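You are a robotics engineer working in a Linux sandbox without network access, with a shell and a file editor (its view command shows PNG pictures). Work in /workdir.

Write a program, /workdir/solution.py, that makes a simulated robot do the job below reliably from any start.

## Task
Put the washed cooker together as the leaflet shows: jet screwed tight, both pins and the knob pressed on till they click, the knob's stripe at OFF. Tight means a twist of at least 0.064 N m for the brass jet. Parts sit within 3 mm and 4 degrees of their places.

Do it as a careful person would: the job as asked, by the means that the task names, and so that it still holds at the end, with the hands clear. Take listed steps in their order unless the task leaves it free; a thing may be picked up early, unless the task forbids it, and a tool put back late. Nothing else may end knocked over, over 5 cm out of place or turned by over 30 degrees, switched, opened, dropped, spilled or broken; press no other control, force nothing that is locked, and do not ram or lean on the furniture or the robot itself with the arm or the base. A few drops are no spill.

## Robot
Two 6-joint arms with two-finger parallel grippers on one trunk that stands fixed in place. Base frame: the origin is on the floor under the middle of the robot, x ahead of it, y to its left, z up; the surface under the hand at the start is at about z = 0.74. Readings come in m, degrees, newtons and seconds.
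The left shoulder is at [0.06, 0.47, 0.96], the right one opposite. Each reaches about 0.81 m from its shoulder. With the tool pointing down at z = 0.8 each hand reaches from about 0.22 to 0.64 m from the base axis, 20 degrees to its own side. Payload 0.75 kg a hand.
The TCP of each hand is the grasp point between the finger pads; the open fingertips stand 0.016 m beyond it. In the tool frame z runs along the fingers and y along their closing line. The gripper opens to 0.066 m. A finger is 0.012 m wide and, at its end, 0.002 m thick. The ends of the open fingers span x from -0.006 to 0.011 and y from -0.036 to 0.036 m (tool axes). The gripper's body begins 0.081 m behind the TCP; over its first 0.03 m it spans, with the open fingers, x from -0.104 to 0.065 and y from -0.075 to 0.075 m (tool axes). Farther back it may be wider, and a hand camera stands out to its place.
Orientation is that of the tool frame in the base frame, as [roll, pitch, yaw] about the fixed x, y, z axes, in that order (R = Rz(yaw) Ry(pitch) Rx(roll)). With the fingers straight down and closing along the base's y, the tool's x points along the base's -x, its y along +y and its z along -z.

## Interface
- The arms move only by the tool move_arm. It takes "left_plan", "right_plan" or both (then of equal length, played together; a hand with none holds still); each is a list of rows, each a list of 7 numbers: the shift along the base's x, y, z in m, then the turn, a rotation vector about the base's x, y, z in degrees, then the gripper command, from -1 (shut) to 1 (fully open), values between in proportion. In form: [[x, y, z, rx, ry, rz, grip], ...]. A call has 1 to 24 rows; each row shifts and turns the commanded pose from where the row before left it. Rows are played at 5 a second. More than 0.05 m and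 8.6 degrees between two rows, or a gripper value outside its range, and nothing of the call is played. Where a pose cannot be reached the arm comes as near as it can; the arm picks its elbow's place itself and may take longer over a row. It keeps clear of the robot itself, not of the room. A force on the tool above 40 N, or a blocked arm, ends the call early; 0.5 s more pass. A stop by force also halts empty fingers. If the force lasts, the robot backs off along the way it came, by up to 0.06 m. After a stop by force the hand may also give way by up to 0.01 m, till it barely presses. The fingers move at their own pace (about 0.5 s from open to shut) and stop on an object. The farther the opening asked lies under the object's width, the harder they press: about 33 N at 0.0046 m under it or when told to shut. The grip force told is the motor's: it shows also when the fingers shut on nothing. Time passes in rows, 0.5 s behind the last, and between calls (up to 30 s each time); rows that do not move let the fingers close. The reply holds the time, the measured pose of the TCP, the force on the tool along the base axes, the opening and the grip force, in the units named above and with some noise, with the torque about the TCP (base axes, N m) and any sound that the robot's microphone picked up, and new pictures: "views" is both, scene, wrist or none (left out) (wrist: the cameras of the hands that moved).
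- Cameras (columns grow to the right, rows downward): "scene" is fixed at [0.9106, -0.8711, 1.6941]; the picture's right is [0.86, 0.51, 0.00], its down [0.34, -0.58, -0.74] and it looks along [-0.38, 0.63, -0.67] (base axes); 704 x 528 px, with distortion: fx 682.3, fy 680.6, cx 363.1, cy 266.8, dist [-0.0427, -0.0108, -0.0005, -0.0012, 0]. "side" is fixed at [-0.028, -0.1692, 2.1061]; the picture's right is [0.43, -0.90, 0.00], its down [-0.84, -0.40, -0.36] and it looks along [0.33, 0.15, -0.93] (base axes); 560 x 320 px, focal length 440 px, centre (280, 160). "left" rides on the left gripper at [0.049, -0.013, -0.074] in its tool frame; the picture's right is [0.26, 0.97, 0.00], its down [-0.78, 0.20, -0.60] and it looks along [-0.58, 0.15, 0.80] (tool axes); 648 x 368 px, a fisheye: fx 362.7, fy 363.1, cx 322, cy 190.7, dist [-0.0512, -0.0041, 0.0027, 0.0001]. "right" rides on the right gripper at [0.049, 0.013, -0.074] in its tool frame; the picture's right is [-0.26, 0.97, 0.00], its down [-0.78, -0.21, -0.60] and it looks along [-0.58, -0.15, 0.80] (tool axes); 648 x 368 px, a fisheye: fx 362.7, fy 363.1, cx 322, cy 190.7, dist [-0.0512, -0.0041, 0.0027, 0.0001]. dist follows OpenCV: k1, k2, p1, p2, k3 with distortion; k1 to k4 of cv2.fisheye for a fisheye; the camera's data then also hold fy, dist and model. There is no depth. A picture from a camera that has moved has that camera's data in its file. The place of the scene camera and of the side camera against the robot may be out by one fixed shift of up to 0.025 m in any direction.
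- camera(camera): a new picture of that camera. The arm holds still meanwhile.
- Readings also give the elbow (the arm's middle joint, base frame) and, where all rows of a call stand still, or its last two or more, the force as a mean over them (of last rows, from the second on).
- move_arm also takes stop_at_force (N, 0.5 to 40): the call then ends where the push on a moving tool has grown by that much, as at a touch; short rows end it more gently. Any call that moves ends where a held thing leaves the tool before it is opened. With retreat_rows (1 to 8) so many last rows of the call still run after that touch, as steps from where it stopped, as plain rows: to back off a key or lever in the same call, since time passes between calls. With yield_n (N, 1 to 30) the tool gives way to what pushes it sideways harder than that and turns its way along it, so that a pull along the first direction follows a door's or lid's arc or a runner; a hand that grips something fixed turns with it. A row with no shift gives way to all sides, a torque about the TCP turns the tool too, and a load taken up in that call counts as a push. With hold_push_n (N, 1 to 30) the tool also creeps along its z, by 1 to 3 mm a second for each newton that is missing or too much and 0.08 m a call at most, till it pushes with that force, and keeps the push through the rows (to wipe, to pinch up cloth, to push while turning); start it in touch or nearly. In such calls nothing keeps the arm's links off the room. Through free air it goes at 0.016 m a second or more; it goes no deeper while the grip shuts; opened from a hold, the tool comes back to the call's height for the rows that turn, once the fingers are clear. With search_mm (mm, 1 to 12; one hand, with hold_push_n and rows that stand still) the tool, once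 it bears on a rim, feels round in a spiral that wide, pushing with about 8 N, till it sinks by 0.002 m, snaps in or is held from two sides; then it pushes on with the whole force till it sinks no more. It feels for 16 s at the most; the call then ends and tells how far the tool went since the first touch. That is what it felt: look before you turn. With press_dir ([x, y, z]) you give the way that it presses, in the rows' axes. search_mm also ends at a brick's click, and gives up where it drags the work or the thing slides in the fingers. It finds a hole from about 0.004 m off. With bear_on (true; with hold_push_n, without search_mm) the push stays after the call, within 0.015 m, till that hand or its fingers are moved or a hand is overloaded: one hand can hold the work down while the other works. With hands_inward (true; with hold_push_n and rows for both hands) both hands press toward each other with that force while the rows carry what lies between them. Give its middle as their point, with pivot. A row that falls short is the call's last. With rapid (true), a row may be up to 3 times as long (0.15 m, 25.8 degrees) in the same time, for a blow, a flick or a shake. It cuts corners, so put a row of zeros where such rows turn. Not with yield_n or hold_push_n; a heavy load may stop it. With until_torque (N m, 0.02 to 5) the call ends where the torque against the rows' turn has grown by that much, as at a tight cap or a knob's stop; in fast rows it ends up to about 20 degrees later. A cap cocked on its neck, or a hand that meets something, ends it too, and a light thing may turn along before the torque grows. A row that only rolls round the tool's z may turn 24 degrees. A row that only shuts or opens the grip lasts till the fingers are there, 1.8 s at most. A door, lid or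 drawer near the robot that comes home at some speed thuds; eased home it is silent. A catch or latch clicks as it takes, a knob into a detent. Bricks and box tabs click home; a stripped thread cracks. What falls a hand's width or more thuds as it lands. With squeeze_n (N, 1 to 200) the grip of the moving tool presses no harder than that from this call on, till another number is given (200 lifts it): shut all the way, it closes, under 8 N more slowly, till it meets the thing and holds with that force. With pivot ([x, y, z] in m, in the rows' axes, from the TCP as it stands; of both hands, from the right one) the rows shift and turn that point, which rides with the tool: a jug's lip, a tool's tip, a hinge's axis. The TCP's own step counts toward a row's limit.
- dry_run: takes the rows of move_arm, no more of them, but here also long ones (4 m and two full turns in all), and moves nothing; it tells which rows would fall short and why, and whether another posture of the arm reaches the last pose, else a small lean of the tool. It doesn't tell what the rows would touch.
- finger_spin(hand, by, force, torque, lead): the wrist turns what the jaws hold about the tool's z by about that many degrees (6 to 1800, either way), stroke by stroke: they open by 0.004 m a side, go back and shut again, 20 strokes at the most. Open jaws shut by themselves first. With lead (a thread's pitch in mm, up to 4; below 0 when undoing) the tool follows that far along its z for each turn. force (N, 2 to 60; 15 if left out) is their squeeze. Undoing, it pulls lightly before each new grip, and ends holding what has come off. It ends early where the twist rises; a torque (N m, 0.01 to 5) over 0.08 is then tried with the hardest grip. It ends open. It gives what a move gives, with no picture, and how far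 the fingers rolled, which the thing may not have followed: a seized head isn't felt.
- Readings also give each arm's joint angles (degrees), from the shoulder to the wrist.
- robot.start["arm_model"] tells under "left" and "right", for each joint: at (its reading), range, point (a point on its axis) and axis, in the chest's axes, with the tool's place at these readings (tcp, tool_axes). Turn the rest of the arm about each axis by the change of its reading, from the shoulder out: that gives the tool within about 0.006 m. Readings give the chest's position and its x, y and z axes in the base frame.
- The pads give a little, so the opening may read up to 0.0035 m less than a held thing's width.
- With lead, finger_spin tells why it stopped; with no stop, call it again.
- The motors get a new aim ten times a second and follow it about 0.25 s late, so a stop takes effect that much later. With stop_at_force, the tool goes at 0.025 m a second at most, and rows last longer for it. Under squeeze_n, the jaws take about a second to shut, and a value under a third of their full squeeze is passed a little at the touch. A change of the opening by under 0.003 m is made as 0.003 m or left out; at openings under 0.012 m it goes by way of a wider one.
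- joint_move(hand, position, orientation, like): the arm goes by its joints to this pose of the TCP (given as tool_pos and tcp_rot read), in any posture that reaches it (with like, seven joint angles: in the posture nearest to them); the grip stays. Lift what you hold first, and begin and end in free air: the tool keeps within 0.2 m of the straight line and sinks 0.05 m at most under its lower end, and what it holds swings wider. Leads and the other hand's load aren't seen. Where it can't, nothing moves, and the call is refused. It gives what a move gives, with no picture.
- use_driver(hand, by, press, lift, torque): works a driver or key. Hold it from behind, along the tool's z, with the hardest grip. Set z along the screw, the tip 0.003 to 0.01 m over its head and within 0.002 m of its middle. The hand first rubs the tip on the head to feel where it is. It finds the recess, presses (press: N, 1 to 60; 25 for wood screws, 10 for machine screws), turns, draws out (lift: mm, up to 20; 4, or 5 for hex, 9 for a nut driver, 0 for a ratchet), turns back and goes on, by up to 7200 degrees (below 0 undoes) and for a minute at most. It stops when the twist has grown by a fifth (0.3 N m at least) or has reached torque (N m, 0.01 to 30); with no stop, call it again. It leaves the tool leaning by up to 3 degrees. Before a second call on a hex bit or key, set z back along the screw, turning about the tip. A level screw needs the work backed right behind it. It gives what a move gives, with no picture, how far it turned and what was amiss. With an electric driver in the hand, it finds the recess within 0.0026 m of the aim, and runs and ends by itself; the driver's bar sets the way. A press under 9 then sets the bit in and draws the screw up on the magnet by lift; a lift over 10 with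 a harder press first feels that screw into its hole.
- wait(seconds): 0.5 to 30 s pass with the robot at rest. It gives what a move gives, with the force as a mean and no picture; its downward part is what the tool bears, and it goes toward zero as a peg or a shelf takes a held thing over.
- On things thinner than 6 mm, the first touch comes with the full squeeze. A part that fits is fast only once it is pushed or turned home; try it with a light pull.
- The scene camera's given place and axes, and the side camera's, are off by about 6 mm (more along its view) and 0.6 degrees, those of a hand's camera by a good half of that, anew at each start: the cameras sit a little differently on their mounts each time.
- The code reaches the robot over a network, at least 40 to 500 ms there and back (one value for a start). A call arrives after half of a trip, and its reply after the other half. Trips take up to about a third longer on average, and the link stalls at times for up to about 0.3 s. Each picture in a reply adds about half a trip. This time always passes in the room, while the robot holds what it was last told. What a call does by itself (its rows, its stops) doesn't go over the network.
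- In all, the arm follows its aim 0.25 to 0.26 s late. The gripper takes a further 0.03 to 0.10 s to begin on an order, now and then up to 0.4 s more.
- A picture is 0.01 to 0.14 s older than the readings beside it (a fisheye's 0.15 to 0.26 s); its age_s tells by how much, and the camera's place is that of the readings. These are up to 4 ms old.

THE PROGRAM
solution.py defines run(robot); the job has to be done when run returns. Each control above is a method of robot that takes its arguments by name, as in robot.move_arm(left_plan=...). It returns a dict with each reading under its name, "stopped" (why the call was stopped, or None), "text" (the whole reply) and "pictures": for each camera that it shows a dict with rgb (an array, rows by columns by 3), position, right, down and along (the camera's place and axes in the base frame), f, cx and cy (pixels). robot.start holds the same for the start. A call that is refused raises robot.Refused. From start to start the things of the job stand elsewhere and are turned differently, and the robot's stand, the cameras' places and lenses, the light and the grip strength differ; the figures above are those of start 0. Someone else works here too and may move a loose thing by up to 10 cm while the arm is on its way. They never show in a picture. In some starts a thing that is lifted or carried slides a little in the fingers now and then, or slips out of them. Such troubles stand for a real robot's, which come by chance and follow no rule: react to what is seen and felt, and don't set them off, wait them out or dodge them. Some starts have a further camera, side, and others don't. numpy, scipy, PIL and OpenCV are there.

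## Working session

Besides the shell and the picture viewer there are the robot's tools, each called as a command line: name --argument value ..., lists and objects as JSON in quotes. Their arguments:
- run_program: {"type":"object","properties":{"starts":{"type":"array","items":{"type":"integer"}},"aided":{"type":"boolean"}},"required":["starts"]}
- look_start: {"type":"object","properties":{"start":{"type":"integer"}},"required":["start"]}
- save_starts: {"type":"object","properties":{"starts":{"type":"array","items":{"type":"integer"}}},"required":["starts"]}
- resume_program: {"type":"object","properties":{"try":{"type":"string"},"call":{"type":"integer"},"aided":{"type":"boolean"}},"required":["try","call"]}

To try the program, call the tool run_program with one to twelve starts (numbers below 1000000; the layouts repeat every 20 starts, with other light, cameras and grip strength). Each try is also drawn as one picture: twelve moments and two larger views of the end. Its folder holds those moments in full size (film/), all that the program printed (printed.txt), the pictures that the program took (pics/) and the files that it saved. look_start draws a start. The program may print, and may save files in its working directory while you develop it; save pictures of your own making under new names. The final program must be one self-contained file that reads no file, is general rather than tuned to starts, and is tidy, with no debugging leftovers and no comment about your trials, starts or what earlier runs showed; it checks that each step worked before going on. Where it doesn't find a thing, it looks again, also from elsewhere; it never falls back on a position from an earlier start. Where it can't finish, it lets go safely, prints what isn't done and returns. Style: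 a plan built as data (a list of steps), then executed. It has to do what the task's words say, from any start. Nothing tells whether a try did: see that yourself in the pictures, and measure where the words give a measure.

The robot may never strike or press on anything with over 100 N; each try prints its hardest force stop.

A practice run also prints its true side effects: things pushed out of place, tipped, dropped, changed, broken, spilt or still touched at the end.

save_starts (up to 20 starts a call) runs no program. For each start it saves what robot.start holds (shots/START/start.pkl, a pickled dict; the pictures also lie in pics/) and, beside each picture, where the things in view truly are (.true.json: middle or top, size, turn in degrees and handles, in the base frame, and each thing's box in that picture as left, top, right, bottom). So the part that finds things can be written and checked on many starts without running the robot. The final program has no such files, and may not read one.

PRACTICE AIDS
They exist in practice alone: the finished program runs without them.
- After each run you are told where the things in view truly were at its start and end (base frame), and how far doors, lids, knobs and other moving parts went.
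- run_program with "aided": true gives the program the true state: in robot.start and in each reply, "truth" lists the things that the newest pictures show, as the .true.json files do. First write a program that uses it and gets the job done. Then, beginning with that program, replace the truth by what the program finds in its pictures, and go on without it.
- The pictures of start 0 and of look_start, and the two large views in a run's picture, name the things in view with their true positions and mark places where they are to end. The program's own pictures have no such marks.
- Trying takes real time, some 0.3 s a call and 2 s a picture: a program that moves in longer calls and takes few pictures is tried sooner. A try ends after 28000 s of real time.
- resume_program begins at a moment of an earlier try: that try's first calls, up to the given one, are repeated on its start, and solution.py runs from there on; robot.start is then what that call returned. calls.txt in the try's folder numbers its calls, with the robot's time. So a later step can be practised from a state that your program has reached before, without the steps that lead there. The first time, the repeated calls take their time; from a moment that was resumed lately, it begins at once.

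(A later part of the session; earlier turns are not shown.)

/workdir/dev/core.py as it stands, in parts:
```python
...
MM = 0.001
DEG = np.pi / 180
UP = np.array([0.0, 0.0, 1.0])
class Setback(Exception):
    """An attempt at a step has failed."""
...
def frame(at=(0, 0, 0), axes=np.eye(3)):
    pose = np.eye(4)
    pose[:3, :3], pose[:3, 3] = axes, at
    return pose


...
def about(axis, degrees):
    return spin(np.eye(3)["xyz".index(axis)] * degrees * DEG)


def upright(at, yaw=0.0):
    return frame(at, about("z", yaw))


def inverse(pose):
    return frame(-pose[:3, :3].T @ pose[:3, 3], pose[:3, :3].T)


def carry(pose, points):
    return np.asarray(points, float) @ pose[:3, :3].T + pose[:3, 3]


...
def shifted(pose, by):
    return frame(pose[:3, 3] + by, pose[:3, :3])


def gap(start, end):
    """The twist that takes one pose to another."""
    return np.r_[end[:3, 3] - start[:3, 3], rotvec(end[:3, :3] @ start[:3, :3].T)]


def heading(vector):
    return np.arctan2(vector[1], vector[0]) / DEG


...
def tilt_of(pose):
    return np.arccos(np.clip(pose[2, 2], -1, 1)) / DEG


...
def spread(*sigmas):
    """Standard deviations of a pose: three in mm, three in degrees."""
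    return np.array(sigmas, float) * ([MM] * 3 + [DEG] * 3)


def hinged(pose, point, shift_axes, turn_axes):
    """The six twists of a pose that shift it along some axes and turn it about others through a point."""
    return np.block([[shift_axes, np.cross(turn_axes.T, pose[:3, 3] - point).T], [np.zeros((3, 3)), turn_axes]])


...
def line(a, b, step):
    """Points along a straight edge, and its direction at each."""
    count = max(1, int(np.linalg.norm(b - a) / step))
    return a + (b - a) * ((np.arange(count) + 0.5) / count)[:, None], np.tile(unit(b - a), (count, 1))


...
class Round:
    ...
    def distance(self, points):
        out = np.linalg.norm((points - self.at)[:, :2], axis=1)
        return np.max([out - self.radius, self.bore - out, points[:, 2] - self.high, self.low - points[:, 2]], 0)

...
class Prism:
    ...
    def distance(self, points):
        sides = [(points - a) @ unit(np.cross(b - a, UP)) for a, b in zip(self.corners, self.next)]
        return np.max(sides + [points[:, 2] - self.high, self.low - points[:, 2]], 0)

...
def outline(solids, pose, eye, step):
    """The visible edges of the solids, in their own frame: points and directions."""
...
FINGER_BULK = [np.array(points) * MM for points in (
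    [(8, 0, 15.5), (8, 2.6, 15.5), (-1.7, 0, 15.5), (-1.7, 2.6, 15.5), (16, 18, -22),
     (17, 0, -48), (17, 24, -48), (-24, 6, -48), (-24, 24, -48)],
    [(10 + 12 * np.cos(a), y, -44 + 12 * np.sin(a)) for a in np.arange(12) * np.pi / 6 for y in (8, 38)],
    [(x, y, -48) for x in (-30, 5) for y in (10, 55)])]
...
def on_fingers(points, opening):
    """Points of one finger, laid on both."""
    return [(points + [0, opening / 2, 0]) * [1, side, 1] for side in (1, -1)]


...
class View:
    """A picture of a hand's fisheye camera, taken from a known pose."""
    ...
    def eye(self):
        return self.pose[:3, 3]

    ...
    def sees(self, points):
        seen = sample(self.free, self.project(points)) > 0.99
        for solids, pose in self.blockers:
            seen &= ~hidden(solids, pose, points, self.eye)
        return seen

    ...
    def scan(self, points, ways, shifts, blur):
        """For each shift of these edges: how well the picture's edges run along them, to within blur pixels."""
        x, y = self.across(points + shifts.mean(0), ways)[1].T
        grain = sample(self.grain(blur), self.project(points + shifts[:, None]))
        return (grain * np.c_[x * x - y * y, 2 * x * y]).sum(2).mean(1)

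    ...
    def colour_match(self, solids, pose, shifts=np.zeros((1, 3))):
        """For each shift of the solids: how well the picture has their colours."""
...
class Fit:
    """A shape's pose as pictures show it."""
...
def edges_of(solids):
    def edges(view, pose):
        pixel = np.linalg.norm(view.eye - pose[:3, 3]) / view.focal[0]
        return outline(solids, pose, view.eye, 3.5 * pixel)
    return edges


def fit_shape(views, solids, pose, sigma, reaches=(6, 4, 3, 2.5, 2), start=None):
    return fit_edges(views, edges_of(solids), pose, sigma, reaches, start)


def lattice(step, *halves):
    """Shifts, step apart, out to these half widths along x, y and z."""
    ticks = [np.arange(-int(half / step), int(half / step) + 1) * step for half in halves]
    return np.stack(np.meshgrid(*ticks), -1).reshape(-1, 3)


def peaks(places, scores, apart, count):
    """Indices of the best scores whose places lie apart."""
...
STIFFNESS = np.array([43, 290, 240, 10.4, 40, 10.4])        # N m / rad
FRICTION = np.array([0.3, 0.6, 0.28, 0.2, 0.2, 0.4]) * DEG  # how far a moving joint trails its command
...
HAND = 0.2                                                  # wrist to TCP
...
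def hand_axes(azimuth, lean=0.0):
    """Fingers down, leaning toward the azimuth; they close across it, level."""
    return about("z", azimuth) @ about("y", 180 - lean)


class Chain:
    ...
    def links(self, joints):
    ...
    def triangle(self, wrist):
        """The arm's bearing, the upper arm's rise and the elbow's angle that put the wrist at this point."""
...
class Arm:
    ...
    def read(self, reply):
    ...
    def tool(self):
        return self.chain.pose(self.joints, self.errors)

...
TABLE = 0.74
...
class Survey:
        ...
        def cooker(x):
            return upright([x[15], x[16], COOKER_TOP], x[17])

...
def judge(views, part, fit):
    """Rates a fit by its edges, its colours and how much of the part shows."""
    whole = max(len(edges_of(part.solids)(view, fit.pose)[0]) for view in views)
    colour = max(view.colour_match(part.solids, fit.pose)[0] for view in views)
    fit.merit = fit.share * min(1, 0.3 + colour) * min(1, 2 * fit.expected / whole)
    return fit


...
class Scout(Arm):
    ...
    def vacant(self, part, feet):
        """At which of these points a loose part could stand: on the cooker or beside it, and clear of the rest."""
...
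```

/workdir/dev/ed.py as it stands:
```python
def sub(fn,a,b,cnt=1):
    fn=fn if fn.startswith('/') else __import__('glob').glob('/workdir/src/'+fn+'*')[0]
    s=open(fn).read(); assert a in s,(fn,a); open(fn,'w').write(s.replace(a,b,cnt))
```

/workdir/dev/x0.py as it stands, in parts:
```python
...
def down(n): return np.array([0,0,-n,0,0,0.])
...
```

```bash
cd /workdir/runs; for p in "cap/,/STEP ring" "crown/,/STEP cap"; do for s in 20 21 24 26 27 28 29 30 31 32; do awk "/STEP $p/" 037_start$s/log.txt | grep -E "held|before let|left T|inspect" | tail -4 | sed -E 's/.*held.*T-err (\[[^]]*\]).*/H\1/; s/.*before let go (\[[^]]*\]).*/B\1/; s/.*left T-seat (\[[^]]*\]).*tilt ([0-9]+) -> T-seat (\[[^]]*\]).*/T\1 t\2 -> \3/; s/.*inspect (\[[^]]*\]).*/I\1/' | tr '\n' ' ' | tr -s ' '; echo " $s"; done; echo; done
```

```text
H[-1.3 -0.4 0.8] B[-0.3 0.4 0.7] T[-0.7 0.3 0.5] t1 -> [0.3 0.3 0.5] I[-0.2 0.1 0.1]  20
H[1.2 1.7 0. ] B[-0.2 -0.1 2.4] T[-0.7 -2. 2.5] t1 -> [-0.7 -2. 0.5] I[-0.6 -0.8 0.3]  21
H[0.7 0.5 0.4] B[-0.9 -0.7 0.3] T[-0.7 -1.8 0.5] t1 -> [-1.8 -2.8 0.5] I[-1.2 -2.2 0.8]  24
H[-0.1 0.9 0.1] B[ 0.1 -0.2 0.3] T[ 0.3 -0.4 0.5] t1 -> [-1.7 -1.4 0.5] I[-0.8 -0.8 0.1]  26
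H[-0.5 0.7 0.5] B[-0.4 -0.5 0.7] T[ 0.4 -1.7 0.5] t1 -> [ 0.4 -1.7 0.5] I[ 0.2 -0. 0.2]  27
H[-0.8 0.7 0.2] B[1.5 0. 0.6] T[2.3 0.9 0.5] t1 -> [2.3 0.9 0.5] I[ 0.4 0.7 -0.2]  28
H[-1.4 0.1 2. ] B[-0.2 -0.4 1.1] T[1.3 0.4 0.5] t1 -> [1.3 0.4 0.5] I[0.6 0.5 0.3]  29
H[0. 0.4 0.4] B[ 1.1 -0. 2. ] T[ 0.3 -0.9 -0.5] t4 -> [ 0.3 -0.9 0.5] I[-0.1 -0.2 0.3]  30
H[-1. -1. 0.6] B[-0.9 0.6 0.4] T[-1.5 -1.4 0.5] t2 -> [-1.5 -1.4 0.5] I[-0.5 -0.7 0.1]  31
H[ 0.3 -0.2 1.2] B[0.8 0.1 3. ] T[ 2.3 2. -0.5] t6 -> [1.3 1. 0.5] I[-0.2 0.1 0.3]  32

H[-0.5 0.2 1.1] B[0.4 0.2 0.9] T[0.3 0.3 0.2] t1 -> [1.3 1.4 0.2] I[ 1. 1. -0.4]  20
H[ 1. -0.2 0.6] B[ 0.3 -0.8 1.5] T[ 0.3 -1. 0.2] t1 -> [ 0.3 -1. 0.2] I[ 0.1 -1.1 0.1]  21
H[ 1. -0.1 0.3] B[ 1.5 -0.7 0.2] T[0.3 0.1 0.2] t0 -> [0.3 0.1 0.2] I[ 1. 0.4 -0.1]  24
H[-0.2 0.9 0.5] B[ 1.7 -0. 1.7] T[1.3 0.5 0.2] t2 -> [0.3 0.6 0.2] I[ 0.4 0.2 -0.5]  26
H[-0.7 0.9 2.2] B[-0.3 -0.4 0.6] T[ 0.4 -0.7 0.2] t1 -> [ 0.4 -0.7 0.2] I[ 0. -0.2 -0.5]  27
H[-0.4 1.3 0.9] B[ 1.5 -0.1 0.7] T[1.3 0.8 0.2] t1 -> [1.3 0.8 0.2] I[ 0.8 0.9 -0.5]  28
H[0.1 0.2 2.2] B[ 0.3 -0.4 0.3] T[1.3 0.4 0.2] t0 -> [0.3 0.3 0.2] I[ 0.2 0.1 -0.8]  29
H[ 0.9 -0.1 1. ] B[ 0.4 -0.5 0.6] T[ 1.3 -0.9 0.2] t1 -> [ 1.3 -0.9 0.2] I[ 1. -0.4 -0.3]  30
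H[0.3 1. 2.2] B[ 1.1 -0.2 0. ] T[ 1.4 -0.2 0.2] t0 -> [1.3 0.8 0.2] I[ 0.9 1.1 -0.7]  31
H[-0.7 0.2 3. ] B[ 0.9 -0.7 1.3] T[1.3 0. 0.2] t1 -> [1.3 0. 0.2] I[ 0.8 0.2 -0.3]  32
```

```bash
cd /workdir; cp -r src /workdir/tmp/src_v1
cd dev; cat > /tmp/v.py <<'EOF'
from ed import sub
# ---- arm
sub('d_','''    def solve(self, pose, errors):
        """The joints that put the tool at this pose, elbow up and wrist bent down; None if there are none."""
        joints = np.zeros(6)
        joints[:3] = self.zero[:3] + self.triangle(pose[:3, 3] - HAND * pose[:3, 2]) - self.triangle(self.points[4])
        straight, jacobian, _ = self.links(joints)
        basis = np.c_[jacobian[3:, 3], jacobian[3:, 4], np.cross(jacobian[3:, 3], jacobian[3:, 4])]
        joints[3:] = Rotation.from_matrix(basis.T @ pose[:3, :3] @ straight[:3, :3].T @ basis).as_euler("XYX")
        for _ in range(15):
            miss = gap(self.pose(joints, errors), pose)
            if np.linalg.norm(miss) < 2e-5:
                inside = (joints > self.limits[:, 0] + 3 * DEG) & (joints < self.limits[:, 1] - 3 * DEG)
                return joints if inside.all() and joints[2] > 20 * DEG and joints[4] > 8 * DEG else None
''','''    def within_limits(self, joints, margin):
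        return np.all((joints > self.limits[:, 0] + margin) & (joints < self.limits[:, 1] - margin))

    def estimate(self, pose):
        """The joints of a faultless arm for this pose of the tool, elbow up and wrist bent down."""
        joints = np.zeros(6)
        joints[:3] = self.zero[:3] + self.triangle(pose[:3, 3] - HAND * pose[:3, 2]) - self.triangle(self.points[4])
        straight, jacobian, _ = self.links(joints)
        basis = np.c_[jacobian[3:, 3], jacobian[3:, 4], np.cross(jacobian[3:, 3], jacobian[3:, 4])]
        joints[3:] = Rotation.from_matrix(basis.T @ pose[:3, :3] @ straight[:3, :3].T @ basis).as_euler("XYX")
        return joints

    def solve(self, pose, errors):
        """The joints that put the tool at this pose in spite of the errors; None if there are none."""
        joints = self.estimate(pose)
        for _ in range(15):
            miss = gap(self.pose(joints, errors), pose)
            if np.linalg.norm(miss) < 2e-5:
                bent = joints[2] > 20 * DEG and joints[4] > 8 * DEG
                return joints if bent and self.within_limits(joints, 3 * DEG) else None
''')
sub('d_','''        joints = self.solve(pose)
        return joints is not None and joints[4] > 22 * DEG and abs(joints[[3, 5]]).max() < 150 * DEG
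''','''        joints = self.chain.estimate(pose)
        return (joints[4] > 22 * DEG and abs(joints[[3, 5]]).max() < 150 * DEG
                and self.chain.within_limits(joints, 8 * DEG))
''')
sub('d_','''        self.errors, self.heard = np.zeros(15), ""
''','''        self.errors, self.sounds = np.zeros(15), []
''')
sub('d_','''        self.heard += str(reply.get("heard", ""))
''','''        self.sounds += [sound for sound in ("snap", "click", "pop") if sound in str(reply.get("heard"))]

    def call(self, control, **arguments):
        try:
            return getattr(self.robot, control)(**arguments)
        except self.robot.Refused as refusal:
            raise Setback(f"the robot refused: {refusal}") from None
''')
sub('d_','''        self.goal, self.command = self.joints, self.chain.pose(self.joints + self.bias)
        angles = np.round(Rotation.from_matrix(self.command[:3, :3]).as_euler("xyz", degrees=True), 1)
        self.command = frame(np.round(self.command[:3, 3], 4),
                             Rotation.from_euler("xyz", angles, degrees=True).as_matrix())
        self.read(self.robot.joint_move(hand=self.side, position=self.command[:3, 3].tolist(),
                                        orientation=angles.tolist(),
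                                        like=np.insert(self.joints / DEG, 2, 0).tolist()))
''','''        joints, pose = self.joints, self.chain.pose(self.joints + self.bias)
        position = np.round(pose[:3, 3], 4)
        angles = np.round(Rotation.from_matrix(pose[:3, :3]).as_euler("xyz", degrees=True), 1)
        self.read(self.call("joint_move", hand=self.side, position=position.tolist(), orientation=angles.tolist(),
                            like=np.insert(joints / DEG, 2, 0).tolist()))
        self.command = frame(position, Rotation.from_euler("xyz", angles, degrees=True).as_matrix())
        self.goal, self.adrift = joints, False
''')
sub('d_','''            self.order = (joints + self.bias + FRICTION * self.drag
                          + self.chain.links(joints)[1].T @ self.push / STIFFNESS)
            pose = self.chain.pose(self.order)
''','''            bend = self.chain.links(joints)[1].T @ self.push / STIFFNESS
            pose = self.chain.pose(joints + self.bias + FRICTION * self.drag + bend)
''')
sub('d_','''            self.read(self.robot.move_arm(**{self.side + "_plan": rows[first:first + 24]}, **options))
''','''            self.read(self.call("move_arm", **{self.side + "_plan": rows[first:first + 24]}, **options))
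''')
sub('d_','''                self.goal, self.command, self.push = self.joints, self.chain.pose(self.joints), np.zeros(6)
''','''                self.goal, self.command = self.joints, self.chain.pose(self.joints + self.bias)
                self.drag, self.push, self.adrift = np.zeros(6), np.zeros(6), True
''')
sub('d_','''View(self.robot.camera(camera=self.side)["pictures"]''','''View(self.call("camera", camera=self.side)["pictures"]''')
# ---- parts
sub('e_','''    entry is its height over the seat where it first meets its mate, width its size between the fingers, tip the
    fingertips' height over its foot, and period the turn after which it looks the same (0 if it is round).
''','''    entry is its height over the seat where it can first meet the cooker, width its size between the fingers, and
    period the turn after which it looks the same (0 if it is round). The fingertips go tip over its foot, aside and
    ahead of its axis, at one of its turns. swing and dip are the hand's moves at the seat; play is the seat's.
''')
sub('e_','''        self.turns, self.aside, self.ahead, self.swing, self.play = turns, aside * MM, ahead * MM, swing, play
        self.dip = dip
''','''        self.turns, self.aside, self.ahead = turns, aside * MM, ahead * MM
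        self.swing, self.dip, self.play = swing, dip, play
''')
sub('e_','''        self.radius = max(solid.radius for solid in solids)
''','''        self.radius = max(solid.radius for solid in solids)
        self.slender = self.height > 2 * self.radius

    def middle(self, pose):
        return carry(pose, self.height / 2 * UP)

    def bottom(self, pose):
        """The height of its lowest point."""
        return pose[2, 3] - self.radius * np.sin(tilt_of(pose) * DEG)

    def fills(self, opening):
        """Whether shut fingers with this opening may be holding it."""
        return max(self.width - 5 * MM, 0.3 * MM) < opening < self.width + 2.5 * MM
''')
sub('e_','seat=(0, 0, -2.6), entry=19','seat=(0, 0, -2.6), entry=34')
sub('e_','seat=(0, 0, 8.3), entry=13','seat=(0, 0, 8.3), entry=22')
sub('e_','seat=(0, 0, 0), entry=30','seat=(0, 0, 0), entry=39')
EOF
python3 - < /tmp/v.py
cat > ../src/f_zfind.py <<'EOF'


# ---------------------------------------------------------------- finding parts

STANDING = [np.eye(3)]


def stands(pose):
    return tilt_of(pose) < 2


def lies(pose):
    return tilt_of(pose) > 60


def fallen(part, step=20):
    """The attitudes of a part that has fallen: lying if it is slender, else leaning on something."""
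    if part.slender:
        return [about("z", yaw) @ about("y", 90) @ about("z", part.period / 2) for yaw in range(0, 360, step)]
    return [about("z", yaw) @ about("y", tilt) for tilt in (9, 19, 29) for yaw in range(0, 360, 2 * step)]


def resting(part, point, attitude):
    """The part's pose in this attitude, with its middle over the point and its bottom level with it."""
    pose = frame(axes=attitude)
    return shifted(pose, point - np.r_[part.middle(pose)[:2], part.bottom(pose)])


def ground(part, pose):
    """The point under the middle of a resting part."""
    return np.r_[part.middle(pose)[:2], part.bottom(pose)]


def leeway(part, pose):
    """How far a resting part may be from a pose that was guessed for it."""
    usual = stands(pose) and abs(pose[2, 3] - part.stands) < 6 * MM
    tilts = (0.3, 0.3) if stands(pose) else (10, 1.5) if lies(pose) else (6, 6)
    return hinged(pose, part.middle(pose), np.eye(3), pose[:3, :3]) * spread(3, 3, 2 if usual else 4, *tilts,
                                                                             5 if part.period else 0)


def judge(view, part, fit):
    """Rates a fit by its edges, its colours and how much of the part shows."""
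    whole = len(edges_of(part.solids)(view, fit.pose)[0])
    colour = view.colour_match(part.solids, fit.pose)[0]
    fit.merit = fit.share * min(1, 0.3 + colour) * min(1, 2 * fit.expected / whole)
    return fit


def spins(view, part, pose):
    """The likeliest poses of a part near this one, as it is turned about its axis."""
    if not part.period or lies(pose):
        return [pose]
    shifts, guesses = lattice(1 * MM, 3 * MM, 3 * MM, 0), []
    for yaw in np.arange(0, part.period, max(3, part.period / 36)):
        turned = pose @ upright((0, 0, 0), yaw)
        points, ways = edges_of(part.solids)(view, turned)
        scores = view.scan(carry(turned, points), ways @ turned[:3, :3].T, shifts, 1.0)
        guesses.append(np.r_[shifts[scores.argmax()], yaw, scores.max()])
    guesses = np.array(guesses)
    return [shifted(pose @ upright((0, 0, 0), guesses[k, 3]), guesses[k, :3])
            for k in peaks(guesses[:, 3:4], guesses[:, 4], part.period / 5, 3)]


def spot(view, part, near, within, vacant, attitudes=STANDING):
    """The best match for a part in one picture, among the vacant places that are level with a point and near it."""
    half, poses, scores = min(within, 45 * MM), [], []
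    for centre in near + lattice(2 * half, within + half - MM, within + half - MM, 0):
        pixel = np.linalg.norm(view.eye - centre) / view.focal[0]
        shifts = lattice(2.5 * pixel, half, half, 0)
        shown = view.sees(centre + part.height / 2 * UP + shifts) | (part.radius > 30 * MM)
        shifts = shifts[shown & vacant(part, centre + shifts)]
        if len(shifts) and pixel < 1.7 * MM and view.sees(centre + lattice(half, half, half, 0)).any():
            for pose in (resting(part, centre, attitude) for attitude in attitudes):
                points, ways = outline(part.solids, pose, view.eye, max(4 * pixel, part.radius / 6))
                match = view.scan(carry(pose, points), ways @ pose[:3, :3].T, shifts, 1.6)
                match *= 0.3 + view.colour_match(part.solids, pose, shifts)
                for k in peaks(shifts, match, 6 * MM, 2):
                    poses.append(shifted(pose, shifts[k]))
                    scores.append(match[k])
    places = np.array([np.r_[part.middle(pose), pose[:3, 2] * 0.05] for pose in poses])
    reaches = (4, 3, 2.5, 2) if attitudes is STANDING else (8, 6, 4, 3, 2.5, 2)
    fits = [judge(view, part, fit_shape([view], part.solids, start, leeway(part, start), reaches))
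            for k in peaks(places, scores, 6 * MM, 4 if attitudes is STANDING else 10)
            for start in spins(view, part, poses[k])]
    return max(fits, key=lambda fit: fit.merit, default=Fit(upright(near)))
EOF
cat > ../src/g_work.py <<'EOF'


# ---------------------------------------------------------------- grasping

PAD = np.array([3, 0, 9]) * MM                                # tool frame: where the pads take a part
FINGERTIP = np.array([(8, 0, 15.5), (-1.7, 0, 15.5)]) * MM    # and their corners
GRIPPER = np.vstack([lattice(10 * MM, 85 * MM, 75 * MM, 0) + np.array([-20, 0, -81]) * MM,
                     lattice(7 * MM, 15 * MM, 30 * MM, 0) + np.array([50, 0, -72]) * MM])


def grasp_pose(part, pose, turn, lean):
    """The tool's pose for holding a part; turn and lean count in the part's own frame."""
    axes = hand_axes(turn, lean)
    depth = max(-(axes @ (FINGERTIP[0] - PAD))[2], 6.5 * MM)
    grasp = pose @ frame(about("z", turn) @ [part.ahead, part.aside, part.tip + depth] - axes @ PAD, axes)
    return shifted(grasp, max(0, part.bottom(pose) + MM - carry(grasp, FINGERTIP)[:, 2].min()) * UP)


def turns_at(part, pose):
    """The hand's turns against a part in this pose at which the fingers close about level."""
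    if tilt_of(pose) < 6 or part.period and not part.slender:
        return [turn for turn in part.turns if abs((pose[:3, :3] @ about("z", turn))[2, 1]) < 0.35]
    return [heading(pose[2, :2]) + more for more in (0, 180)]


def facing(tool):
    """The azimuth of the plane in which the fingers lean."""
    return heading(tool[:3, 1]) - 90


def hand_points(opening):
    """Points on the outside of the fingers and the gripper's body, in the tool frame."""
    corners = FINGER_BULK[0]
    finger = np.vstack([line(corners[a], corners[b], 4 * MM)[0] for a, b in ((1, 4), (4, 6), (0, 5), (3, 8))]
                       + [corners, FINGER_BULK[1], FINGER_BULK[2]])
    return np.vstack(on_fingers(finger, opening) + [GRIPPER])


def clearance(tool, points, things):
    """How near the hand's points come to the trays' rims or to the things, which are pairs of solids and their pose."""
    points = carry(tool, points)
    room = points[-len(GRIPPER):, 2].min() - TABLE - 14 * MM
    for solids, pose in things:
        local = carry(inverse(pose), points)
        local = local[local[:, 2] < max(solid.high for solid in solids) + 10 * MM]
        if len(local):
            room = min([room] + [solid.distance(local).min() for solid in solids if solid.high > solid.low])
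    return room
EOF
```

```text
(no output)
```

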